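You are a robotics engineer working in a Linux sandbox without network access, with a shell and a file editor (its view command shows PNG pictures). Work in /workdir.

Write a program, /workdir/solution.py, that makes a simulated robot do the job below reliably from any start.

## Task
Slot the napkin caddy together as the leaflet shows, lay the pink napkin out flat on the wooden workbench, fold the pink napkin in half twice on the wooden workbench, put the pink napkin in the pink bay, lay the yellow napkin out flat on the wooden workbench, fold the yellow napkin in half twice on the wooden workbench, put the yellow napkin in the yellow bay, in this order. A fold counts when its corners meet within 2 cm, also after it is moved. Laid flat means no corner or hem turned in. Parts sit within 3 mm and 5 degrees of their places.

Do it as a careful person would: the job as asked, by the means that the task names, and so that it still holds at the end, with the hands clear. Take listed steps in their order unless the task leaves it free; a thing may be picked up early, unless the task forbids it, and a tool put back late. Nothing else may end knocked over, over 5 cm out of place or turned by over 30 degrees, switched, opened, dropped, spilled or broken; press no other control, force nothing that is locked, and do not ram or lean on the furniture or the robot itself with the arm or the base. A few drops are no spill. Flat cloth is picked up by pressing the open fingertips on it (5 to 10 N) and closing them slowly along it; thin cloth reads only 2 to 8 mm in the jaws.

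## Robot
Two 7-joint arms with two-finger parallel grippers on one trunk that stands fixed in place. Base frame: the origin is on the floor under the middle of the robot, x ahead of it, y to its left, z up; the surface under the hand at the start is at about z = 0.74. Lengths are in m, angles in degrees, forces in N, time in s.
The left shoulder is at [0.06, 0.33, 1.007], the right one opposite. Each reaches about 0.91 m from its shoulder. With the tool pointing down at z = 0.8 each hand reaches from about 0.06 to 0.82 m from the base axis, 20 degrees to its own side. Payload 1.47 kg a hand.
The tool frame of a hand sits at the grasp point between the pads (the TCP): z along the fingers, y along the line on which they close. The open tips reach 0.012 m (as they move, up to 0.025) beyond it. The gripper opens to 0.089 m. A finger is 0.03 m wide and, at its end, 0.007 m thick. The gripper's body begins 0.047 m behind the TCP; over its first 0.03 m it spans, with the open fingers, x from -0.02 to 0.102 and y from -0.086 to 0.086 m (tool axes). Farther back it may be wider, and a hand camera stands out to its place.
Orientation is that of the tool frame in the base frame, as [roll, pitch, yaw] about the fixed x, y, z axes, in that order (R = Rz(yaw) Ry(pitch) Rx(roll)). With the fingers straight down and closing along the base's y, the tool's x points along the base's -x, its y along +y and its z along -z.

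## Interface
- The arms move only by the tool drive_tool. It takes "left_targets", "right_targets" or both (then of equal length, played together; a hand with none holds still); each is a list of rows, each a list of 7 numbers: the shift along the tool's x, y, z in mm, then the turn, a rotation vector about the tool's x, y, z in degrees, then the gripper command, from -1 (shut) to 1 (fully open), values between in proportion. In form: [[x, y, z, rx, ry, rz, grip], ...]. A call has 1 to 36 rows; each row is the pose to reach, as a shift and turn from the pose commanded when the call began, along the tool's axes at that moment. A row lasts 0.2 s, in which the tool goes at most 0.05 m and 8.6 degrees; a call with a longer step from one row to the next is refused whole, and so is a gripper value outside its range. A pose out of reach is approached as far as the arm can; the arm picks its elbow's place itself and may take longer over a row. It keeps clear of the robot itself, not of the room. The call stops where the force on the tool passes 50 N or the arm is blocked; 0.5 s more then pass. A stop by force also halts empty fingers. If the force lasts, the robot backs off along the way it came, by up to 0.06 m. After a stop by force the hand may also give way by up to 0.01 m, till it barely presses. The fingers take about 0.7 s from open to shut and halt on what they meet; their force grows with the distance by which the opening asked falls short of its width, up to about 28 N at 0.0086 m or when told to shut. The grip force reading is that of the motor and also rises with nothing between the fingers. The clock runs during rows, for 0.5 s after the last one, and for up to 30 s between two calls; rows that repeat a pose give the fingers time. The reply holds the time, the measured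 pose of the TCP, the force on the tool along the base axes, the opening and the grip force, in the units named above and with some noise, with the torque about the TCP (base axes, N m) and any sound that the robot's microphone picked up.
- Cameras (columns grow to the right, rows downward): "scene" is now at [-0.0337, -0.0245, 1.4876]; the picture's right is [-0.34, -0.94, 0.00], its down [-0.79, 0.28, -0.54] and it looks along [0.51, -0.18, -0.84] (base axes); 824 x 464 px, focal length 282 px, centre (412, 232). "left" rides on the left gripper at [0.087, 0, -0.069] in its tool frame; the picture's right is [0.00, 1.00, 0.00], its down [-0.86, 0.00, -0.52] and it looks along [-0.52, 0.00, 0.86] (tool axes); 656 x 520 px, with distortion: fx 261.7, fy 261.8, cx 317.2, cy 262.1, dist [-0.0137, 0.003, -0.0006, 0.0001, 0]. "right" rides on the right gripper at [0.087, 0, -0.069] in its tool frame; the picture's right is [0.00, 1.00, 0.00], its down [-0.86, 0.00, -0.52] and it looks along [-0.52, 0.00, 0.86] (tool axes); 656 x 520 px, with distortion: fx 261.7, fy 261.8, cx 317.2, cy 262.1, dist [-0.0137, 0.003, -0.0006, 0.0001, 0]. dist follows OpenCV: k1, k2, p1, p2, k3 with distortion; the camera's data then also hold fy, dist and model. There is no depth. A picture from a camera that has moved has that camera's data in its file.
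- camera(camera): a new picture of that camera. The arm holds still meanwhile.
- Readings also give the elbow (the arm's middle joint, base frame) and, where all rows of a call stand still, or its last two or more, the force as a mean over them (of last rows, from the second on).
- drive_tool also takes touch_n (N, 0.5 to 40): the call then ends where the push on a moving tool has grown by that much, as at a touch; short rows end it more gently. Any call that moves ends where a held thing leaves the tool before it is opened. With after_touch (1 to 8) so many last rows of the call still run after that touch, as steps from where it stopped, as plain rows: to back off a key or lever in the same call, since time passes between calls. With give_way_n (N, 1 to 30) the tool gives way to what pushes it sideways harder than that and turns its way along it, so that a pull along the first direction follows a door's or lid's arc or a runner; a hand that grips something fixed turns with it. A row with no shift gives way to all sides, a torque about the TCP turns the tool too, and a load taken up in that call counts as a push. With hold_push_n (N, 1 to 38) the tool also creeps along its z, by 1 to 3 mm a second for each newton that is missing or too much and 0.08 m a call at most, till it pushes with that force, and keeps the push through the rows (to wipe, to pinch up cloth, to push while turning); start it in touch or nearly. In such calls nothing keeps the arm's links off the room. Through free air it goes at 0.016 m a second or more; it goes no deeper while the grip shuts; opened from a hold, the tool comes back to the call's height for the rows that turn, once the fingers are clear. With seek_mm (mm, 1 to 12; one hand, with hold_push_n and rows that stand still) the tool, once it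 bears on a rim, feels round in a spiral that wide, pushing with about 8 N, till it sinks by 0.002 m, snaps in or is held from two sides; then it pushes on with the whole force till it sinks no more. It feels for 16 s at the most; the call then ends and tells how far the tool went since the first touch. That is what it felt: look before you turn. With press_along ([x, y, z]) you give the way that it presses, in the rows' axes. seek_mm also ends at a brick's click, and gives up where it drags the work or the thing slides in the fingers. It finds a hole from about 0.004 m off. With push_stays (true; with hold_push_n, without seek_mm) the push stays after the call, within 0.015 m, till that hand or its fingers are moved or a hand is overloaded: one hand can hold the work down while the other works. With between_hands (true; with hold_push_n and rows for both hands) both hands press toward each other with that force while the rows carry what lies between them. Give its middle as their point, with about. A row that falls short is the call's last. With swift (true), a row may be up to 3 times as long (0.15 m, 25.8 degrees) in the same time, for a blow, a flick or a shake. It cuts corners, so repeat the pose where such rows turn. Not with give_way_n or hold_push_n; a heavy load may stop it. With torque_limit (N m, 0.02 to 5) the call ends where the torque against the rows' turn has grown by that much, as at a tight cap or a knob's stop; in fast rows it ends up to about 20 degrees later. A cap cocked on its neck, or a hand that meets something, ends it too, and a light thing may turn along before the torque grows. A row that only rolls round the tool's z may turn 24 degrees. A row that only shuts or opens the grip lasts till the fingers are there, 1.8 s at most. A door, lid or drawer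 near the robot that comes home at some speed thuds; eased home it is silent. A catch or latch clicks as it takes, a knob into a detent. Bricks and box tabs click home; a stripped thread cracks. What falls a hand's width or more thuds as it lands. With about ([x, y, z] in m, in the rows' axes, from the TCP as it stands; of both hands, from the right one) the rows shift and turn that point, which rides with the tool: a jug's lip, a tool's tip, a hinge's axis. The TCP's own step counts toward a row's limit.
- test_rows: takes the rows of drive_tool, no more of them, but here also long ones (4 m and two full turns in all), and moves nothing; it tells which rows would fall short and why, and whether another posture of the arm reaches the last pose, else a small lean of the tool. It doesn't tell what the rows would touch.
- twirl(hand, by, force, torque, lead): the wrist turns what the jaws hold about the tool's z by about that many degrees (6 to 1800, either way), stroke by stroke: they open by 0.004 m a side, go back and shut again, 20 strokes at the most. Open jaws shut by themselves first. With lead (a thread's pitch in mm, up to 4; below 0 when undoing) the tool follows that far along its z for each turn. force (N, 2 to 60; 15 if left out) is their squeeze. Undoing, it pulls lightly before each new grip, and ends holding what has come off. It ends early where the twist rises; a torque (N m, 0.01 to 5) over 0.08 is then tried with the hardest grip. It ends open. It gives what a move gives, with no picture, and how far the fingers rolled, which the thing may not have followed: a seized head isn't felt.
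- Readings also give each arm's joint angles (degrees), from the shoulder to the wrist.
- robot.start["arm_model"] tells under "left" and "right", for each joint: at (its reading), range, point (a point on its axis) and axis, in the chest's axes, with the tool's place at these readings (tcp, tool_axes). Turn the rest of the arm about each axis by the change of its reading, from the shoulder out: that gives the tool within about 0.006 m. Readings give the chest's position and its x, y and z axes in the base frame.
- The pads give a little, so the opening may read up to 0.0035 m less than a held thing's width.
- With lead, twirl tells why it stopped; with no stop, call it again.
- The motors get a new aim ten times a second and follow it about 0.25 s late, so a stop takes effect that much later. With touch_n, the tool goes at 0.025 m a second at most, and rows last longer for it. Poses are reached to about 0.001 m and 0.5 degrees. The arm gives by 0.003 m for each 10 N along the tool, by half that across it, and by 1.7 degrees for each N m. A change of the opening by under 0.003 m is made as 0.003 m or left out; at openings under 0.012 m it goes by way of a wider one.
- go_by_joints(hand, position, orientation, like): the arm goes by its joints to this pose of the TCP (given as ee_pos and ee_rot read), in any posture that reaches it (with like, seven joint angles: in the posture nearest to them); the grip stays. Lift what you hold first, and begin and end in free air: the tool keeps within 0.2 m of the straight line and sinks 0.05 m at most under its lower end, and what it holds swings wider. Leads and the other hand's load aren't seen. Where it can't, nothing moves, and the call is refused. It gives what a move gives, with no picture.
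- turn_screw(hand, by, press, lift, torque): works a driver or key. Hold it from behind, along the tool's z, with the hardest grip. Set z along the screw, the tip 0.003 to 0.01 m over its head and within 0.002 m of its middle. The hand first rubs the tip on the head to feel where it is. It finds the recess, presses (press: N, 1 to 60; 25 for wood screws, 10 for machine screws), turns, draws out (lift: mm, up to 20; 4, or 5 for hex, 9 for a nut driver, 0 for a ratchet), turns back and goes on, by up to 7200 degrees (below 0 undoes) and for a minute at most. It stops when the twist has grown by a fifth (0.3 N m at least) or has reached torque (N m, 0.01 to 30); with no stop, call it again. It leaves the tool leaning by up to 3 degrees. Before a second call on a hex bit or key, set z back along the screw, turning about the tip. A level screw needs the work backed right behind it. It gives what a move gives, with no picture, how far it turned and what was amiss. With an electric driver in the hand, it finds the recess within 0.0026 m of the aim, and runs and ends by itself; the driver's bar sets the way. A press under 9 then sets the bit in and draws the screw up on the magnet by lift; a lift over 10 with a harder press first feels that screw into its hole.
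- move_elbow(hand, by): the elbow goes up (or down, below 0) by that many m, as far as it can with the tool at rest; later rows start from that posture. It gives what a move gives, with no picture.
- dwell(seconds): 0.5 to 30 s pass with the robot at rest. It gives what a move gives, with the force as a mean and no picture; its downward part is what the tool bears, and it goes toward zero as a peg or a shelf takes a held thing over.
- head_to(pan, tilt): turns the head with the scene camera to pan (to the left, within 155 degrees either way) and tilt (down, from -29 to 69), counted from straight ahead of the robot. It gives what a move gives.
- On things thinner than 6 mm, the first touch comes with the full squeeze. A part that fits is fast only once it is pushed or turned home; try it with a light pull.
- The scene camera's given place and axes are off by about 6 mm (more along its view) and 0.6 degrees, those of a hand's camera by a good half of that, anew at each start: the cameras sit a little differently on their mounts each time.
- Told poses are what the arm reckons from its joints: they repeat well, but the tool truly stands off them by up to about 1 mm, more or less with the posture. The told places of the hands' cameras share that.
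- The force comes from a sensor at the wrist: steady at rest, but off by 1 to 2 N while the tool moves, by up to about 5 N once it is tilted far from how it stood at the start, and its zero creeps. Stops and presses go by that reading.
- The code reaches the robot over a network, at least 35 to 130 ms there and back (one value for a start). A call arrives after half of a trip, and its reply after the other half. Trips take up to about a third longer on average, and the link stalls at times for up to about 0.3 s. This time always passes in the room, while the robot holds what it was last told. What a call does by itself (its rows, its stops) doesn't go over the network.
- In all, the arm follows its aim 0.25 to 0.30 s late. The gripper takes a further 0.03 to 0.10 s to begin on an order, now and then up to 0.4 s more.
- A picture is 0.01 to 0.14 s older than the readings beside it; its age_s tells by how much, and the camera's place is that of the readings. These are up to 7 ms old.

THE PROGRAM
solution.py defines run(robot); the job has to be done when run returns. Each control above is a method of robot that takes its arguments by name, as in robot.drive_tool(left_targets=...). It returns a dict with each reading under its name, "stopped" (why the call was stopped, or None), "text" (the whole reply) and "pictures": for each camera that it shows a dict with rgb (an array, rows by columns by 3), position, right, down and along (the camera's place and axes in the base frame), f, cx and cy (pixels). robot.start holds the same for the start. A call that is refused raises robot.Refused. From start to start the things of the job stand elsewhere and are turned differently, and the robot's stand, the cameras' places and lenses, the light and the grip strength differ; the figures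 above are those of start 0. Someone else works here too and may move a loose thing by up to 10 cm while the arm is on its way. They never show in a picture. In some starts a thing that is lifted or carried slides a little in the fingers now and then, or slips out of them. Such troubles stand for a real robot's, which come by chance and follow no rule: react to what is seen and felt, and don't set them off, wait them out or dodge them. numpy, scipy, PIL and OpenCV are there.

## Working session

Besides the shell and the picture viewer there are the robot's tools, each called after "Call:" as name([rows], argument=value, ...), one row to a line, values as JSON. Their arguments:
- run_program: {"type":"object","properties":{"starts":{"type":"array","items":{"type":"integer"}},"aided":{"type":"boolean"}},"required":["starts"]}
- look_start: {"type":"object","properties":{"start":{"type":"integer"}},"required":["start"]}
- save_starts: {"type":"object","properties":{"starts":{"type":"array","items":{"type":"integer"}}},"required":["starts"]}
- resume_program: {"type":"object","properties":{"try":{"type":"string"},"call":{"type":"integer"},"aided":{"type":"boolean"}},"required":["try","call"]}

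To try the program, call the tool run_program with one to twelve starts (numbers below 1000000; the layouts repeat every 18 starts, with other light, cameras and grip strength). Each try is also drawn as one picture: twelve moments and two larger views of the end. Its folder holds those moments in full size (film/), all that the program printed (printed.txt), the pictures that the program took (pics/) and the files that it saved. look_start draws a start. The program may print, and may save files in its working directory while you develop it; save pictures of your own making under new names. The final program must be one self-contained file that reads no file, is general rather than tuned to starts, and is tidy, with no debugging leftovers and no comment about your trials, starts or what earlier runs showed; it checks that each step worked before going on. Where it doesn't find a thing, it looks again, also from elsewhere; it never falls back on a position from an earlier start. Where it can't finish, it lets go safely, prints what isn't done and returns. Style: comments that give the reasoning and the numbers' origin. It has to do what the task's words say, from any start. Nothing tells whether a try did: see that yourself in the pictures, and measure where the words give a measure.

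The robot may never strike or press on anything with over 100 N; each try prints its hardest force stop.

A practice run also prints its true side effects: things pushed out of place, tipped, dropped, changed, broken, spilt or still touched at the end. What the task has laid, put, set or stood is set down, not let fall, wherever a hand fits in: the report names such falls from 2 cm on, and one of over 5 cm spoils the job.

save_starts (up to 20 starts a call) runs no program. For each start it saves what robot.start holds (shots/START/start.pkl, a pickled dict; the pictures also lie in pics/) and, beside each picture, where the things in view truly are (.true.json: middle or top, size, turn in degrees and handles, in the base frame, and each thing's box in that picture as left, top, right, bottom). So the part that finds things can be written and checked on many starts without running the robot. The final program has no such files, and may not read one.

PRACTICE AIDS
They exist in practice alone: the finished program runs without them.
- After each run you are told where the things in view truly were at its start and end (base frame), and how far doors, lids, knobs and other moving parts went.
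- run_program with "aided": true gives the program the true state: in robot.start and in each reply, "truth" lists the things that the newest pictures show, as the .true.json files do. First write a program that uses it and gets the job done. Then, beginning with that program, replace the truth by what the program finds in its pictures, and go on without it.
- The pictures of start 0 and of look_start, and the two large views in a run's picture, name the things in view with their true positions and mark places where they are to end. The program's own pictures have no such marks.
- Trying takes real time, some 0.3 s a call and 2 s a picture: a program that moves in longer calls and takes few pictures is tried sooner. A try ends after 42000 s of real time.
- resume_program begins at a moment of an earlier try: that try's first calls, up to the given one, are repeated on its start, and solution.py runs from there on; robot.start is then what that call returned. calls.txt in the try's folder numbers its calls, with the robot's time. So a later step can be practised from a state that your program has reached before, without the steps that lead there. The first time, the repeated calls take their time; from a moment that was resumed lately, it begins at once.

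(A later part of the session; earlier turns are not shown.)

```bash
cd /workdir; cat dev/p4_shapes.py dev/p6_outline.py
```

```text
# Sizes of the caddy's parts and trays, measured on close pictures. Each thing's frame lies in the
# middle of its underside, with x along its length; the base's x points from the pink bay to the yellow.
BASE_Z = BENCH + 0.008      # top of the base, on which the parts end up
TRAY_Z = BENCH + 0.006      # floors of the trays
BAY_X = 0.0835              # bay middles, dowels and holes lie this far from the middle
SIDE_Y = 0.087              # a side's middle plane, from the base's axis
DOWEL_HEIGHT = 0.022        # where a dowel's tip has its full width
END_X = 0.167               # the end grooves
BOARD_PITCH = 0.06          # spacing of the boards in their tray

# Weights of red, green and blue that make a thing brighter than what lies round it.
CONTRAST = {"pink": (1, -1, 0), "yellow": (0.5, 0.5, -1), "white": (0, 0.5, 0.5), "grey": (-1, 0, 1),
            "teal": (-1, 1, 0), "wood on grey": (1, 0, -1), "wood on pink": (-1, 2, -1)}


def box(x, y, half_x, half_y):
    return np.array([x, y]) + np.array([[-1, -1], [1, -1], [1, 1], [-1, 1]]) * [half_x, half_y]


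def edge(corners, height, contrast, spacing=0.004, closed=True):
    """Rows of (point, tangent, contrast weights) along a line that has the thing on its left."""
    ends = np.roll(corners, -1, 0) if closed else corners[1:]
    rows = []
    for a, b in zip(corners, ends):
        count = max(1, int(np.linalg.norm(b - a) / spacing))
        for t in (np.arange(count) + 1) / (count + 1):
            x, y = a + t * (b - a)
            rows.append([x, y, height(x) if callable(height) else height, *unit(b - a), 0, *CONTRAST[contrast]])
    return np.array(rows)


class Shape:
    """How a thing looks from above: coloured patches to search for, and edges to measure by."""

    def __init__(self, name, z, edges, patches=(), top=0.0, height=0.0, thickness=0.0):
        self.name, self.z, self.edges = name, z, np.vstack(edges)
        self.patches, self.top = patches, top
        self.height, self.thickness = height, thickness


def side_shape():
    """A side with its grooves toward +y: 362 x 12 x 32 mm, grooves 9 x 7 mm, holes of 6.8 mm."""
    inner = [[x + dx, y] for x in (END_X, 0, -END_X) for dx, y in ((0.0045, 0.006), (0.0045, -0.001), (-0.0045, -0.001), (-0.0045, 0.006))]
    outline = np.array([[-0.181, -0.006], [0.181, -0.006], [0.181, 0.006], *inner, [-0.181, 0.006]])
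    holes = [[x, 0] + 0.00345 * direction(np.arange(360, 0, -22.5)).T for x in (-BAY_X, BAY_X)]
    grooves = [edge(np.array(inner[k:k + 4]), 0.032, "white", 0.0015, closed=False) for k in (0, 4, 8)]
    patches = [(("white",), box(0, 0, 0.18, 0.005), 1.0), (("white",), box(0, 0.022, 0.17, 0.005), -0.3),
               (("white",), box(0, -0.022, 0.17, 0.005), -0.3),
               (("white",), box(0.195, 0, 0.01, 0.005), -0.2), (("white",), box(-0.195, 0, 0.01, 0.005), -0.2),
               (("pink", "yellow"), box(0, 0, 0.17, 0.02), -2.0)]
    return Shape("side", TRAY_Z, [edge(outline, 0.032, "white"), *grooves, *(edge(h, 0.032, "white") for h in holes)],
                 patches, top=0.032, height=0.032, thickness=0.012)


def board_shape(name, height, contrast, in_tray=False):
    """A board of 175 x 8 mm whose top is an elliptic arch that drops by 24 mm to the ends.
    In the tray its ends are lost against the rim, so the floor's edges stand in for them."""
    def arch(x):
        return height - 0.024 * (1 - np.sqrt(max(1 - (x / 0.0875) ** 2, 0)))

    def both(start, stop, *style):
        return [edge(np.array([start, stop]) * s, *style, closed=False) for s in (1, -1)]
    faces = both([-0.082, -0.004], [0.082, -0.004], arch, contrast, 0.003)
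    if in_tray:
        ends = both([0.094, -0.022], [0.094, 0.022], 0, "grey", 0.003)
    else:
        ends = both([0.0875, -0.003], [0.0875, 0.003], height - 0.024, contrast, 0.0006)
    patches = [(("teal",), box(0, 0, 0.08, 0.02), 1.0)]         # only the divider is ever searched for by itself
    return Shape(name, TRAY_Z, faces + ends, patches, 0.05, height, 0.008)


BASE = Shape("caddy", BASE_Z,
             [edge(box(-BAY_X, 0, 0.078, 0.081), 0, "pink"), edge(box(BAY_X, 0, 0.078, 0.081), 0, "yellow")],
             [(("pink",), box(-BAY_X, 0, 0.076, 0.079), 0.5), (("yellow",), box(BAY_X, 0, 0.076, 0.079), 0.5),
              (("pink", "yellow"), box(0, 0.095, 0.17, 0.01), -0.2), (("pink", "yellow"), box(0, -0.095, 0.17, 0.01), -0.2)])
SIDE = side_shape()
DIVIDER = board_shape("divider", 0.1, "teal", in_tray=True)
END_BOARD = board_shape("end board", 0.06, "wood on grey", in_tray=True)
# The tray's x runs from the first end board to the divider; the boards stand across it.
BOARD_TRAY = Shape("board tray", TRAY_Z,
                   [edge(box(0, 0, 0.084, 0.094), 0, "grey")],
                   [(("grey", "teal"), box(0, 0, 0.082, 0.094), 0.8), (("teal",), box(0.072, 0, 0.012, 0.085), 0.4),
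                    (("grey",), box(-0.095, 0, 0.01, 0.1), -0.3), (("grey", "teal"), box(-0.02, 0.107, 0.07, 0.01), -0.3),
                    (("grey", "teal"), box(-0.02, -0.107, 0.07, 0.01), -0.3)])


def search(view, shape, centre, half, cell=0.004):
    """Slides and turns a shape's patches over a top view. Returns the best level frame and its score."""
    top = TopView(view, centre, half, shape.z + shape.top, cell)
    masks = colour_masks(top.rgb, top.wood)
    layers = [(np.any([masks[c] for c in colours], 0) & top.seen).astype(np.float32) for colours, _, _ in shape.patches]
    size = int(0.22 / cell)

    def best_at(yaw):
        score = 0
        for layer, (_, corners, weight) in zip(layers, shape.patches):
            kernel = np.zeros((2 * size + 1, 2 * size + 1), np.uint8)
            cells = corners @ turn_z(yaw)[:2, :2].T / cell + size
            cv2.fillPoly(kernel, [np.round(cells[:, ::-1] * 16).astype(np.int32)], 1, shift=4)
            score = score + weight * cv2.filter2D(layer, -1, kernel.astype(np.float32) / kernel.sum(), borderType=cv2.BORDER_CONSTANT)
        where = np.unravel_index(score.argmax(), score.shape)
        return score[where], yaw, top.place(where)

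    rough = max(map(best_at, np.arange(-180, 180, 6.0)), key=lambda found: found[0])
    score, yaw, xy = max(map(best_at, rough[1] + np.arange(-4, 4.5, 1.0)), key=lambda found: found[0])
    return Frame.level(xy, shape.z, yaw), score


def edge_hits(view, shape, frame, reach):
    """Looks across each of a shape's edge points, within reach (m), for the sharpest fall in contrast.
    Returns the points that have one, the pixels where it is, and the edge's normals there."""
    points = frame.out(shape.edges[:, :3])
    pixels = view.project(points)
    along = view.project(points + 0.001 * shape.edges[:, 3:6] @ frame.axes.T) - pixels
    normals = along[:, ::-1] * [-1, 1] / (np.linalg.norm(along, axis=1, keepdims=True) + 1e-9)
    span = np.clip(reach * view.lens[0, 0] / np.linalg.norm(points - view.frame.origin, axis=1), 1.5, 29)
    steps = np.arange(-30, 30.1, 0.2)
    probe = (pixels[:, None] + steps[:, None] * normals[:, None]).astype(np.float32)
    profile = np.einsum("nsc,nc->ns", cv2.remap(view.smooth, probe[..., 0], probe[..., 1], cv2.INTER_CUBIC), shape.edges[:, 6:])
    steps, fall = steps[5:-5], profile[:, :-10] - profile[:, 10:]
    fall[np.abs(steps) > span[:, None]] = 0
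    offset = steps[fall.argmax(1)]
    inside = (pixels > 3).all(1) & (pixels < [view.rgb.shape[1] - 4, min(view.rgb.shape[0] - 4, 460)]).all(1)
    good = inside & (fall.max(1) > 7) & (np.abs(offset) < span - 0.3)     # 7 grey levels: well above the grain
    return shape.edges[good, :3], (pixels + offset[:, None] * normals)[good], normals[good]


def misses(view, frame, hits):
    points, pixels, normals = hits
    return ((view.project(frame.out(points)) - pixels) * normals).sum(1)


def fit(view, shape, frame, doubt=(20, 20, 0, 0, 0, 10), reaches=(0.008, 0.003, 0.0012)):
    """Settles a shape on its edges. doubt tells how far (mm, degrees) each of the frame's six freedoms
    may be off. Returns the frame and the edge points that lie within 0.8 px of the picture's."""
    doubt, change = np.array(doubt, float), np.zeros(6)
    for reach in reaches:
        hits = edge_hits(view, shape, frame.nudged(change * doubt), reach)

        def residual(change):
            return np.concatenate([misses(view, frame.nudged(change * doubt), hits), 0.5 * change])
        change = least_squares(residual, change, loss="cauchy", f_scale=max(0.4, 250 * reach), max_nfev=40).x
    frame = frame.nudged(change * doubt)
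    return frame, hits[0][np.abs(misses(view, frame, hits)) < 0.8]


def calibrate(views, base):
    """Finds how each hand's camera really sits on its mount, from several pictures of the base.
    The mounts are off by about 4 mm and 0.4 degrees, each told pose by 0.4 mm and 0.05 degrees.
    Returns the base, the mounts, and the most that any picture had to be shifted (mm)."""
    doubt = np.array([20, 20, 0.3, 0.03, 0.03, 10] + [4, 4, 5, 0.4, 0.4, 0.4] * 2 + [0.4, 0.4, 0.4, 0.05, 0.05, 0.05] * len(views))
    hits = []
    for view in views:
        own, _ = fit(view, BASE, base, (20, 20, 5, 1, 1, 10), (0.02, 0.008, 0.003))
        found = edge_hits(view, BASE, own, 0.0015)
        hits.append([part[np.abs(misses(view, own, found)) < 0.8] for part in found])

    def residual(change):
        values = (change * doubt).reshape(-1, 6)
        frame = base.nudged(values[0])
        for view, own in zip(views, values[3:]):
            view.frame = view.told.nudged(values[1 + HANDS.index(view.camera)]).nudged(own)
        # Edges are found to 0.2 px, but neighbouring points err alike: each counts as 0.5 px.
        return np.concatenate([misses(view, frame, h) / 0.5 for view, h in zip(views, hits)] + [change])

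    values = (least_squares(residual, np.zeros(len(doubt)), max_nfev=15).x * doubt).reshape(-1, 6)
    strain = np.abs(values[3:, :3]).max() if min(len(h[0]) for h in hits) > 100 else np.inf
    return base.nudged(values[0]), dict(zip(HANDS, values[1:3])), strain


NAPKIN = 0.2555             # side of a napkin, measured on one lying flat
DOT_PITCH = 0.00884         # its dots form a square lattice that runs along the diagonals


def fit_line(points):
    """Middle, direction (first to last point) and scatter of a run of points."""
    middle = points.mean(0)
    _, spread, axes = np.linalg.svd(points - middle, full_matrices=False)
    along = axes[0] * np.sign(axes[0] @ (points[-1] - points[0]) or 1.0)
    return middle, along, spread[1] / np.sqrt(len(points))


def crossing(point_a, along_a, point_b, along_b):
    return point_a + along_a * np.linalg.lstsq(np.column_stack([along_a, -along_b]), point_b - point_a, rcond=None)[0][0]


class Outline:
    """A napkin's silhouette on a top view: points 1 mm apart, anticlockwise from above."""

    def __init__(self, top, mask):
        self.top, self.mask = top, mask
        contour = max(cv2.findContours(mask.astype(np.uint8), cv2.RETR_EXTERNAL, cv2.CHAIN_APPROX_NONE)[0], key=len)
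        points = top.place(ndimage.gaussian_filter1d(contour[:, 0, ::-1].astype(float), 1.2, axis=0, mode="wrap"))
        following = np.roll(points, -1, 0)
        area = np.sum(points[:, 0] * following[:, 1] - points[:, 1] * following[:, 0]) / 2
        points = points if area > 0 else points[::-1]
        loop = np.vstack([points, points[:1]])
        run = np.concatenate([[0], np.cumsum(np.linalg.norm(np.diff(loop, axis=0), axis=1))])
        self.points = np.column_stack([np.interp(np.arange(0, run[-1], 0.001), run, c) for c in loop.T])
        self.area = mask.sum() * top.cell ** 2
        self.middle = top.grid[mask].mean(0)
        red, green = hues(top.rgb, 0.6)
        self.dots = -np.abs(red - green)
        self.whole = not (ndimage.binary_dilation(mask, iterations=3) & ~top.seen).any()

    def run(self, start, stop):
        return self.points[np.arange(start, stop, 1 if stop > start else -1) % len(self.points)]

    def hem(self, index, reach=14):
        """The point of the outline at an index, and the outward normal there."""
        middle, along, _ = fit_line(self.run(index - reach, index + reach + 1))
        return middle, np.array([along[1], -along[0]])

    def rectangle(self):
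        """The rectangle that the outline follows, with each side on the median of its stretch of
        outline. Returns its corners, anticlockwise, and how far each is from the cloth."""
        corners = cv2.boxPoints(cv2.minAreaRect(self.points.astype(np.float32) * 1000)).astype(float) / 1000
        corners = corners[np.argsort([heading(c - self.middle) for c in corners])]
        sides = []
        for a, b in zip(corners, np.roll(corners, -1, 0)):
            along, length = unit(b - a), np.linalg.norm(b - a)
            offset = self.points - a
            run, depth = offset @ along, offset @ [-along[1], along[0]]
            near = (np.abs(run / length - 0.5) < 0.38) & (depth < 0.03)
            if near.sum() < 20:
                sides.append((a, along))
                continue
            line = cv2.fitLine(self.points[near].astype(np.float32) * 1000, cv2.DIST_L1, 0, 0.01, 0.001).ravel()
            sides.append((line[2:] / 1000, line[:2]))
        corners = np.array([crossing(*sides[k - 1], *sides[k]) for k in range(4)])
        return corners, cKDTree(self.points).query(corners)[0]

    def lattice(self, place, radius=0.011):
        """Direction (mod 90 degrees) and clearness of the dot lattice round a place."""
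        offset = self.top.grid - place
        near = self.mask & (np.abs(offset).max(2) < 2.5 * radius)
        near &= ndimage.binary_erosion(self.mask, iterations=2)
        if near.sum() < 100:
            return 0.0, 0.0
        offset = offset[near]
        weight = np.exp(-(offset ** 2).sum(1) / (2 * radius ** 2))
        dots = self.dots[near] - np.average(self.dots[near], weights=weight)
        angles = np.arange(0, 180, 3.0)
        along = offset @ direction(angles)
        # A raised patch looks coarser and a sloping one finer, so three pitches are tried.
        waves = np.max([np.abs((weight * dots) @ np.exp(2j * np.pi * along / (DOT_PITCH * k))) for k in (0.88, 1.0, 1.12)], 0)
        both = np.sqrt(waves[:30] * waves[30:]) / np.sqrt(weight.sum() * (weight * dots ** 2).sum())
        return angles[both.argmax()], both.max()

    def corners(self):
        """Every sharp bend of the outline, with how much it looks like a corner of the cloth itself."""
        back, ahead = np.roll(self.points, 25, 0) - self.points, np.roll(self.points, -25, 0) - self.points
        opening = np.degrees(np.arctan2(ahead[:, 0] * back[:, 1] - ahead[:, 1] * back[:, 0], (back * ahead).sum(1))) % 360
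        smooth = ndimage.gaussian_filter1d(opening, 3, mode="wrap")
        found = []
        for index in np.flatnonzero((smooth == ndimage.minimum_filter1d(smooth, 41, mode="wrap")) & (smooth < 135)):
            first, second = fit_line(self.run(index - 10, index - 42)), fit_line(self.run(index + 10, index + 42))
            out = -unit(first[1] + second[1])
            near = self.run(index - 12, index + 13)
            index += int((near @ out).argmax()) - 12
            tip = self.points[index % len(self.points)]
            angle = np.degrees(np.arccos(np.clip(first[1] @ second[1], -1, 1)))
            rows, clear = self.lattice(tip - 0.024 * out)
            skew = [abs(wrap(heading(leg[1]) - rows - 45, 90)) for leg in (first, second)]
            found.append(dict(index=index % len(self.points), tip=tip, out=out, angle=angle, skew=skew, clear=clear,
                              blunt=(crossing(*first[:2], *second[:2]) - tip) @ out, rough=max(first[2], second[2])))
        return found


def napkin_outline(view, colour, centre, half, z, allowed=None, cell=0.001, least=0.005):
    """The largest patch of a napkin's colour, with its white dots filled in; None if there is none."""
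    top = TopView(view, centre, half, z, cell)
    mask = colour_masks(top.rgb, top.wood)[colour] & top.seen
    if allowed is not None:
        mask &= allowed(top.grid)
    mask = mask.astype(np.uint8)
    mask = cv2.morphologyEx(mask, cv2.MORPH_CLOSE, cv2.getStructuringElement(cv2.MORPH_ELLIPSE, (7, 7)))
    mask = cv2.morphologyEx(mask, cv2.MORPH_OPEN, np.ones((3, 3), np.uint8))
    labels, count = ndimage.label(mask)
    if count == 0:
        return None
    sizes = np.bincount(labels.ravel())[1:]
    if sizes.max() < least / top.cell ** 2:
        return None
    return Outline(top, ndimage.binary_fill_holes(labels == sizes.argmax() + 1))


class Rectangle:
    """A flat or folded napkin: its middle, its size along its axes, and their yaw nearest to a guess."""

    def __init__(self, outline, yaw):
        corners, self.gaps = outline.rectangle()
        sides = np.roll(corners, -1, 0) - corners
        turns = np.array([wrap(heading(side) - yaw, 90) for side in sides])
        self.yaw = yaw + np.average(turns, weights=np.linalg.norm(sides, axis=1))
        self.ahead, self.left = direction(self.yaw), direction(self.yaw + 90)
        self.middle = corners.mean(0)
        axes = np.column_stack([self.ahead, self.left])
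        self.size = 2 * np.abs((corners - self.middle) @ axes).mean(0)
        beyond = (np.abs((outline.points - self.middle) @ axes) - self.size / 2).max(1)
        self.bulge, self.dent = beyond.max(), -beyond.min()
        log('RECT', self.middle, round(self.yaw, 1), (self.size * 1000).round(1), (self.gaps * 1000).round(1), round(self.bulge * 1000, 1), round(self.dent * 1000, 1))

    def fits(self, size, under, over, rough):
        """True if no side is more than under or over a size, and the outline strays by no more than rough."""
        off = self.size - size
        return off.min() > -under and off.max() < over and max(self.gaps.max(), self.bulge, self.dent) < rough


def bench_edge(top, outward):
    """The edge of the bench's top that faces along a base axis, as a point and its outward normal, or None.
    Red less blue is over twice as high on the wood as on the floor, also where the wood is overexposed."""
    masks = colour_masks(top.rgb, top.wood)
    warmth = ndimage.gaussian_filter(top.rgb[..., 0].astype(float) - top.rgb[..., 2], 1)
    labels, count = ndimage.label(top.seen & (warmth > 0.58 * np.median(warmth[masks["wood"] & top.seen])))
    if count == 0:
        return None
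    bench = labels == np.bincount(labels.ravel())[1:].argmax() + 1
    depth = np.where(bench, top.grid @ outward, -np.inf)
    last = bench & (depth == depth.max(np.abs(outward).argmax(), keepdims=True))
    hidden = ndimage.binary_opening(masks["pink"] | masks["yellow"]) | ~top.seen
    points = top.grid[last & ~ndimage.binary_dilation(hidden, iterations=4, border_value=1)]
    inliers = points
    for tolerance in (0.01, 0.004, 0.002):
        if len(inliers) < 50:
            return None
        line = cv2.fitLine(inliers.astype(np.float32) * 1000, cv2.DIST_L1, 0, 0.01, 0.001).ravel().astype(float)
        point, normal = line[2:] / 1000, np.array([line[1], -line[0]])
        inliers = points[np.abs((points - point) @ normal) < tolerance]
    normal *= np.sign(normal @ outward)
    return (point + top.cell / 2 * normal, normal) if normal @ outward > 0.95 and len(inliers) > len(points) / 2 else None
```

```bash
cd /workdir; cat dev/p7_cloth.py
```

```text
CLOTH_Z = BENCH + 0.002
PRESSED_Z = BENCH + TIP_REACH + 0.001      # the TCP while the fingertips stand on the cloth
PINCH_GAP = 0.03
PINCH_DEPTH = PINCH_GAP - 0.002            # of cloth that ends up between the pads
PAR = {}


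def off_caddy(worker):
    def allowed(places):
        local = np.abs((places - worker.caddy.xy) @ worker.caddy.axes[:2, :2])
        return (local[..., 0] > 0.19) | (local[..., 1] > 0.1)
    return allowed


def napkin_places(worker, colour):
    """Where a napkin may be: where it was left, else as the head sees it, else as the hands see it from high up."""
    if colour in worker.last_seen:
        yield worker.last_seen[colour]
    worker.park(*HANDS)
    views = itertools.chain([worker.view("scene")], (worker.look(h, xy, 0.5, wound(h, xy, 180)) for h, xy in NAPKIN_LOOKOUTS))
    for view in views:
        outline = napkin_outline(view, colour, BENCH_MIDDLE, BENCH_HALF + [0.05, 0.1], CLOTH_Z, off_caddy(worker), 0.003)
        if outline is not None:
            yield outline.middle


NAPKIN_LOOKOUTS = [("left", (0.4, 0.25)), ("left", (0.65, 0.25)), ("right", (0.45, -0.25))]


def see_napkin(worker, colour, height=0.4):
    for xy in napkin_places(worker, colour):
        for extra in (0, 0.04, 0.1):
            hand = "left" if xy[1] > -0.25 else "right"
            view = worker.look(hand, xy, height + extra, wound(hand, xy, 180))
            outline = napkin_outline(view, colour, xy, 0.3, CLOTH_Z, off_caddy(worker))
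            if outline is None:
                break
            xy = worker.last_seen[colour] = outline.middle
            if outline.whole:
                state(colour, 'seen area %.3f' % (outline.area / NAPKIN ** 2))
                return outline
    raise Failed("the " + colour + " napkin was not found")


class Space:
    """A stretch of bare bench along its near edge: the edge's x, the x at which it ends, the y of its middle."""

    def __init__(self, edge, end, y):
        self.edge, self.end, self.y = edge, end, y
        self.depth = end - edge
        self.far_hem = min(edge + NAPKIN + 0.015, end - 0.018)
        self.middle = np.array([self.far_hem - NAPKIN / 2, y])


def find_space(worker, top, colours):
    """The deepest stretch in which only napkins of these colours lie, and that both hands can work on."""
    masks = colour_masks(top.rgb, top.wood)
    free = np.any([masks[c] & off_caddy(worker)(top.grid) for c in colours] + [masks["wood"]], 0) & top.seen
    free = ndimage.binary_closing(free, iterations=3)
    xs, ys = top.grid[:, 0, 0], top.grid[0, :, 1]
    options = []
    for y in ys[::5]:
        runs, count = ndimage.label(free[:, np.abs(ys - y) < NAPKIN / 2 + 0.02].mean(1) > 0.97)
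        if count == 0:
            continue
        run = xs[runs == np.bincount(runs)[1:].argmax() + 1]
        space = Space(run[0], run[-1] - 0.012, y)       # a tray's wooden rim passes for bench
        poses = [(h, pose((x, y + side * 0.11), z, side * 270, 0, 0, 0)) for h, side in zip(HANDS, (1, -1))
                 for x, z in ((space.edge - 0.03, 0.93), (space.edge + 0.03, PRESSED_Z), (space.far_hem, PRESSED_Z))]
        if all(reachable(h, q) and clear_of_caddy(worker, q) for h, q in poses):
            options.append((min(space.depth, 0.285) - 0.02 * abs(y - worker.caddy.xy[1] - 0.36), len(options), space))
    return max(options)[2] if options else None


def clear_of_caddy(worker, q):
    """The gripper's body reaches 0.102 to the camera's side; low down it must stay off the caddy."""
    body = q[:2] + box(-0.04, 0, 0.075, 0.06) @ turn_z(q[3])[:2, :2].T
    return q[2] > 0.87 or off_caddy(worker)(body).all()


def make_space(worker, colour):
    """Finds room to spread a napkin; the other one is laid farther back if it is in the way."""
    second = "yellow" if colour == "pink" else "pink"
    for attempt in range(4):
        xy = np.array([0.4, worker.caddy.xy[1] + 0.36])
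        top = TopView(worker.look("left", xy, 0.5, 180), xy, np.array([0.3, 0.4]), BENCH, 0.002)
        space, best = find_space(worker, top, [colour]), find_space(worker, top, [colour, second])
        log('SPACE', space and vars(space), best and vars(best))
        if best is None or best.depth < NAPKIN:
            break
        if space is not None and (space.depth > min(best.depth, 0.285) - 0.004 or attempt == 3 and space.depth > NAPKIN):
            return space
        outline = see_napkin(worker, second)
        place, normal = outline.hem(outline.points[:, 0].argmin())
        yaw = wound("left", place, heading(normal) + 90, 180)
        if pinch(worker, {"left": (place, normal, yaw)}):
            back = np.array([best.edge + 0.4, place[1] + 0.03])
            worker.go("left", pose((place + back) / 2, 0.86), pose(back, 0.81), step=0.03)
        let_go(worker, ["left"])
    raise Failed("there is no room on the bench to spread the " + colour + " napkin")


def pinch(worker, spots, gap=PINCH_GAP, layers=1):
    """Each hand takes a loop of cloth at its {hand: (place on the edge, outward normal, yaw)}. The outer
    finger starts beside the cloth and sweeps in while the inner one stays, so that nothing is dragged."""
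    worker.park(*(h for h in HANDS if h not in spots))
    order = sorted(spots, key=lambda h: h in worker.parked)
    starts = {h: pose(spots[h][0] - (gap / 2 - 0.002) * spots[h][1], 0.80, spots[h][2], 0, 0, gap) for h in order}
    worker.travel(starts)
    worker.move({h: [pose(z=PRESSED_Z + 0.002 * layers)] for h in spots}, step=0.02)
    gaps = [gap, gap, *np.linspace(gap, 0.013, 3)[1:], 0, 0]
    worker.move({h: [pose(starts[h][:2] - (gap - g) / 2 * spots[h][1], gap=g) for g in gaps] for h in spots}, hold_push_n=6)
    log('PINCH', [worker.opening(h) for h in spots])
    return all(worker.opening(h) > 0.0015 for h in spots)


def let_go(worker, hands):
    worker.still({h: [0.05] for h in hands})
    worker.move({h: [pose(z=max(worker.aim[h][2], 0.88))] for h in hands})


def lay_by_corner(worker, outline, space, chance):
    """Hangs the napkin by its likeliest corner, so that it falls open, and draws it out along the bench."""
    options = []
    for corner in outline.corners():
        for hand, way in itertools.product(HANDS, (1, -1)):
            yaw = wound(hand, corner["tip"], heading(corner["out"]) + 90, 180)
            q = pose(corner["tip"], PRESSED_Z, yaw, 0, 0, 0)
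            turn = wrap(90 * way - heading(corner["out"]))
            end = pose(space.middle + [0.01, way * 0.13], 0.785, yaw + turn, 0, 0, 0)
            begin = pose(end[:2] - [0, way * 0.4], 1.12, yaw + turn, 0, 0, 0)
            if all(reachable(hand, p) and clear_of_caddy(worker, p) for p in (q, begin, end)) and corner["tip"][0] > space.edge + 0.01:
                score = corner_score(corner) + 4 * np.linalg.norm(corner["tip"] - outline.middle) - abs(turn) / 500
                options.append((score + chance.normal(0, 0.1) + 0.1 * (hand == "left"), len(options), hand, corner, yaw, begin, end))
    if not options:
        raise Failed("no hand reaches the napkin")
    _, _, hand, corner, yaw, begin, end = max(options)
    log('ONE', hand, corner['tip'], corner['angle'], corner['skew'], yaw, end[3] - yaw)
    if pinch(worker, {hand: (corner["tip"], corner["out"], yaw)}, 0.036):
        def on_way(share, z):
            return pose(begin[:2] + share * (end[:2] - begin[:2]), z)
        worker.go(hand, pose(outline.middle, 0.97), pose(z=1.12), begin, step=0.045)
        worker.go(hand, on_way(0.3, 1.06), on_way(0.55, 0.96), on_way(0.8, 0.85), end, step=0.04)
    let_go(worker, [hand])
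    return space.middle


def corner_score(corner, leg=None):
    """1 for a right angle whose legs run as hems do, at 45 degrees to the dots; less for other bends."""
    sharp = np.clip((135 - corner["angle"]) / 35, 0, 1)
    hems = np.exp(-(np.array(corner["skew"]) / 16) ** 2)
    return sharp * (0.2 + 0.4 * (hems.mean() if leg is None else hems[leg]) + 0.4 * hems.prod() * (corner["angle"] > 65))


def spot_beside(outline, corner, way):
    """The first place along the edge from a corner where the inner finger would stand on the cloth."""
    for along in range(16, 70, 3):
        place, normal = outline.hem(corner["index"] + way * along, 11)
        finger = place - (PINCH_DEPTH + 0.003) * normal + np.linspace(-0.012, 0.012, 7)[:, None] * [-normal[1], normal[0]]
        if outline.top.sample(outline.mask, finger).mean() > 0.7:
            break
    return place, normal


def hands_apart(poses):
    """True if neither the grippers with their cameras nor a gripper and the other arm come too close."""
    share = np.linspace(0, 1, 12)[:, None]
    body = {h: q[:2] - 0.087 * share * direction(q[3]) for h, q in poses.items()}
    arm = {h: SHOULDER[h] + share * (q[:2] - SHOULDER[h]) for h, q in poses.items()}
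    return all(cKDTree(body[h]).query(body[other(h)])[0].min() > 0.1 and cKDTree(arm[h]).query(poses[other(h)][:2])[0] > 0.125
               for h in HANDS)


def abreast(middle, z, width, yaws, turn=0.0):
    """Both hands side by side, the left one on the left; turned as a pair by an angle."""
    return {h: pose(middle + side * width / 2 * direction(90 + turn), z, yaws[h] + turn, 0, 0, 0) for h, side in zip(HANDS, (1, -1))}


def pair_plans(worker, space, ends):
    """The ways in which the hands can take two places and bring them abreast, each with a cost."""
    for (left, right), flips in itertools.product((ends, ends[::-1]), itertools.product((90, -90), repeat=2)):
        turn, width = wrap(heading(left[0] - right[0]) - 90), np.linalg.norm(left[0] - right[0])
        spots = {h: (*end, wound(h, end[0], heading(end[1]) + flip)) for h, end, flip in zip(HANDS, (left, right), flips)}
        yaws = {h: spots[h][2] - turn - wrap(spots[h][2] - turn - 90, 180) for h in HANDS}
        stages = [{h: pose(spots[h][0], PRESSED_Z, spots[h][2], 0, 0, 0) for h in HANDS},
                  abreast(np.array([space.edge - 0.03, space.y]), 0.93, width, yaws),
                  abreast(np.array([space.far_hem, space.y]), 0.785, width, yaws)]
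        if abs(turn) < 125 and all(hands_apart(s) and all(reachable(h, s[h]) and clear_of_caddy(worker, s[h]) for h in HANDS) for s in stages):
            inward = (wrap(yaws["left"]) > 0) + (wrap(yaws["right"]) < 0)
            yield abs(turn) / 400 + 0.1 * inward, spots, yaws, turn


def best_pair(worker, outline, space, chance):
    """Two bends of the outline that are most like the ends of one hem, and how to take them."""
    options = []
    for a, b in itertools.permutations(outline.corners(), 2):
        length = np.linalg.norm(a["tip"] - b["tip"])
        way_round = 0.001 * ((b["index"] - a["index"]) % len(outline.points))
        ends = spot_beside(outline, a, 1), spot_beside(outline, b, -1)
        if not 0.15 < length < 0.32 or way_round > 1.3 * length or min(end[0][0] for end in ends) < space.edge + 0.004:
            continue
        score = corner_score(a, 1) + corner_score(b, 0) + 0.6 * np.exp(-((length - 0.245) / 0.02) ** 2) - (way_round / length - 1)
        for cost, *plan in pair_plans(worker, space, ends):
            options.append((score - cost + chance.normal(0, 0.05), len(options), score, plan))
    return max(options)[2:] if options else (0, None)


def lay_by_pair(worker, outline, space, spots, yaws, turn):
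    """Hangs the napkin between both hands in front of the bench and draws it in over the edge, which
    sweeps the lower hem out. Lowered onto the bench instead, that hem would roll under."""
    log('TWO', spots, yaws, turn, 'FLIP' if direction(heading(spots['left'][1]) - turn)[0] < 0 else 'STRAIGHT')
    if pinch(worker, spots):
        places = [worker.aim[h][:2] for h in HANDS]
        middle, width = (places[0] + places[1]) / 2, np.linalg.norm(places[0] - places[1]) - 0.004
        over = np.array([space.edge + 0.1, space.y])
        steps = int(abs(turn) / 15) + 1
        path = [abreast((middle + outline.middle) / 2, 0.88, width, yaws, turn), abreast(outline.middle, 1.05, width, yaws, turn)]
        path += [abreast(outline.middle + k / steps * (over - outline.middle), 1.05, width, yaws, turn * (1 - k / steps)) for k in range(1, steps + 1)]
        worker.move({h: [q[h] for q in path] for h in HANDS}, step=0.045)
        wide = abreast(over, 1.05, 0.34, yaws)
        worker.move({h: [wide[h]] for h in HANDS}, step=0.004, touch_n=2)
        width = worker.at("left")[1] - worker.at("right")[1] - 0.005
        log('WIDTH', width)
        path = [abreast(np.array([x, space.y]), z, width, yaws) for x, z in (
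            (space.edge - 0.03, 1.05), (space.edge - 0.03, 1.05), (space.edge - 0.03, 0.93), (space.edge + 0.03, 0.86),
            (space.edge + 0.12, 0.80), (space.far_hem - PINCH_DEPTH, PAR['rel']))]
        worker.move({h: [q[h] for q in path] for h in HANDS}, step=0.03)
        peek(worker, 'left')
    let_go(worker, HANDS)
    return space.middle


def flat_corners(outline):
    """The corners of a napkin that lies flat, or None."""
    corners, gaps = outline.rectangle()
    sides = np.linalg.norm(corners - np.roll(corners, 1, 0), axis=1)
    log('RECT', (sides * 1000).round(0), (gaps * 1000).round(0), round(outline.area / NAPKIN ** 2, 3))
    return corners if np.abs(sides - NAPKIN).max() < 0.008 and gaps.max() < 0.01 and outline.area > 0.96 * NAPKIN ** 2 else None


def lay_flat(worker, colour, space, chance):
    by_corner = False
    for _ in range(PAR['lays']):
        outline = see_napkin(worker, colour)
        corners = flat_corners(outline)
        if corners is not None:
            return corners
        score, plan = best_pair(worker, outline, space, chance)
        log('PAIR', score)
        by_corner = plan is None or score < (0.3 if by_corner else 2.0 if outline.area < 0.42 * NAPKIN ** 2 else 0.9)
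        worker.last_seen[colour] = lay_by_corner(worker, outline, space, chance) if by_corner else lay_by_pair(worker, outline, space, *plan)
    raise Failed("the " + colour + " napkin could not be laid flat")


def side_facing(corners, way):
    """Turns the list of corners so that the first two are the ends of the side that faces a way."""
    return np.roll(corners, -((corners + np.roll(corners, -1, 0)) @ way).argmax(), 0)


def fold_over(worker, spots, targets, layers):
    if pinch(worker, spots, layers=layers):
        arch = ((0.12, 0.45), (0.28, 0.85), (0.5, 1), (0.72, 0.85), (0.9, 0.5))
        starts = {h: worker.aim[h][:2] for h in spots}
        worker.move({h: [*(pose(starts[h] + t * (targets[h] - starts[h]), PRESSED_Z + PAR['arch'] * up) for t, up in arch),
                         pose(targets[h], PRESSED_Z + PAR['drop'])] for h in spots}, step=0.025)
        for h in spots:
            peek(worker, h)
    let_go(worker, list(spots))


def first_fold(worker, corners):
    far_right, far_left, near_left, near_right = side_facing(corners, [1, 0])
    along = unit(far_left - far_right)
    out = np.array([along[1], -along[0]])
    spots = {"left": (far_left - 0.016 * along, out, heading(along) + 180), "right": (far_right + 0.016 * along, out, heading(along) - 360)}
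    targets = {"left": near_left - 0.016 * along + PINCH_DEPTH * out, "right": near_right + 0.016 * along + PINCH_DEPTH * out}
    fold_over(worker, spots, targets, 1)


def second_fold(worker, corners):
    left_far, left_near, right_near, right_far = side_facing(corners, [0, 1])
    place, target = left_near + PAR['at'] * (left_far - left_near), right_near + PAR['at'] * (right_far - right_near)
    out = unit(place - target)
    fold_over(worker, {"left": (place, out, wound("left", place, heading(out) + 90, 180))}, {"left": target + PINCH_DEPTH * out}, 2)
```

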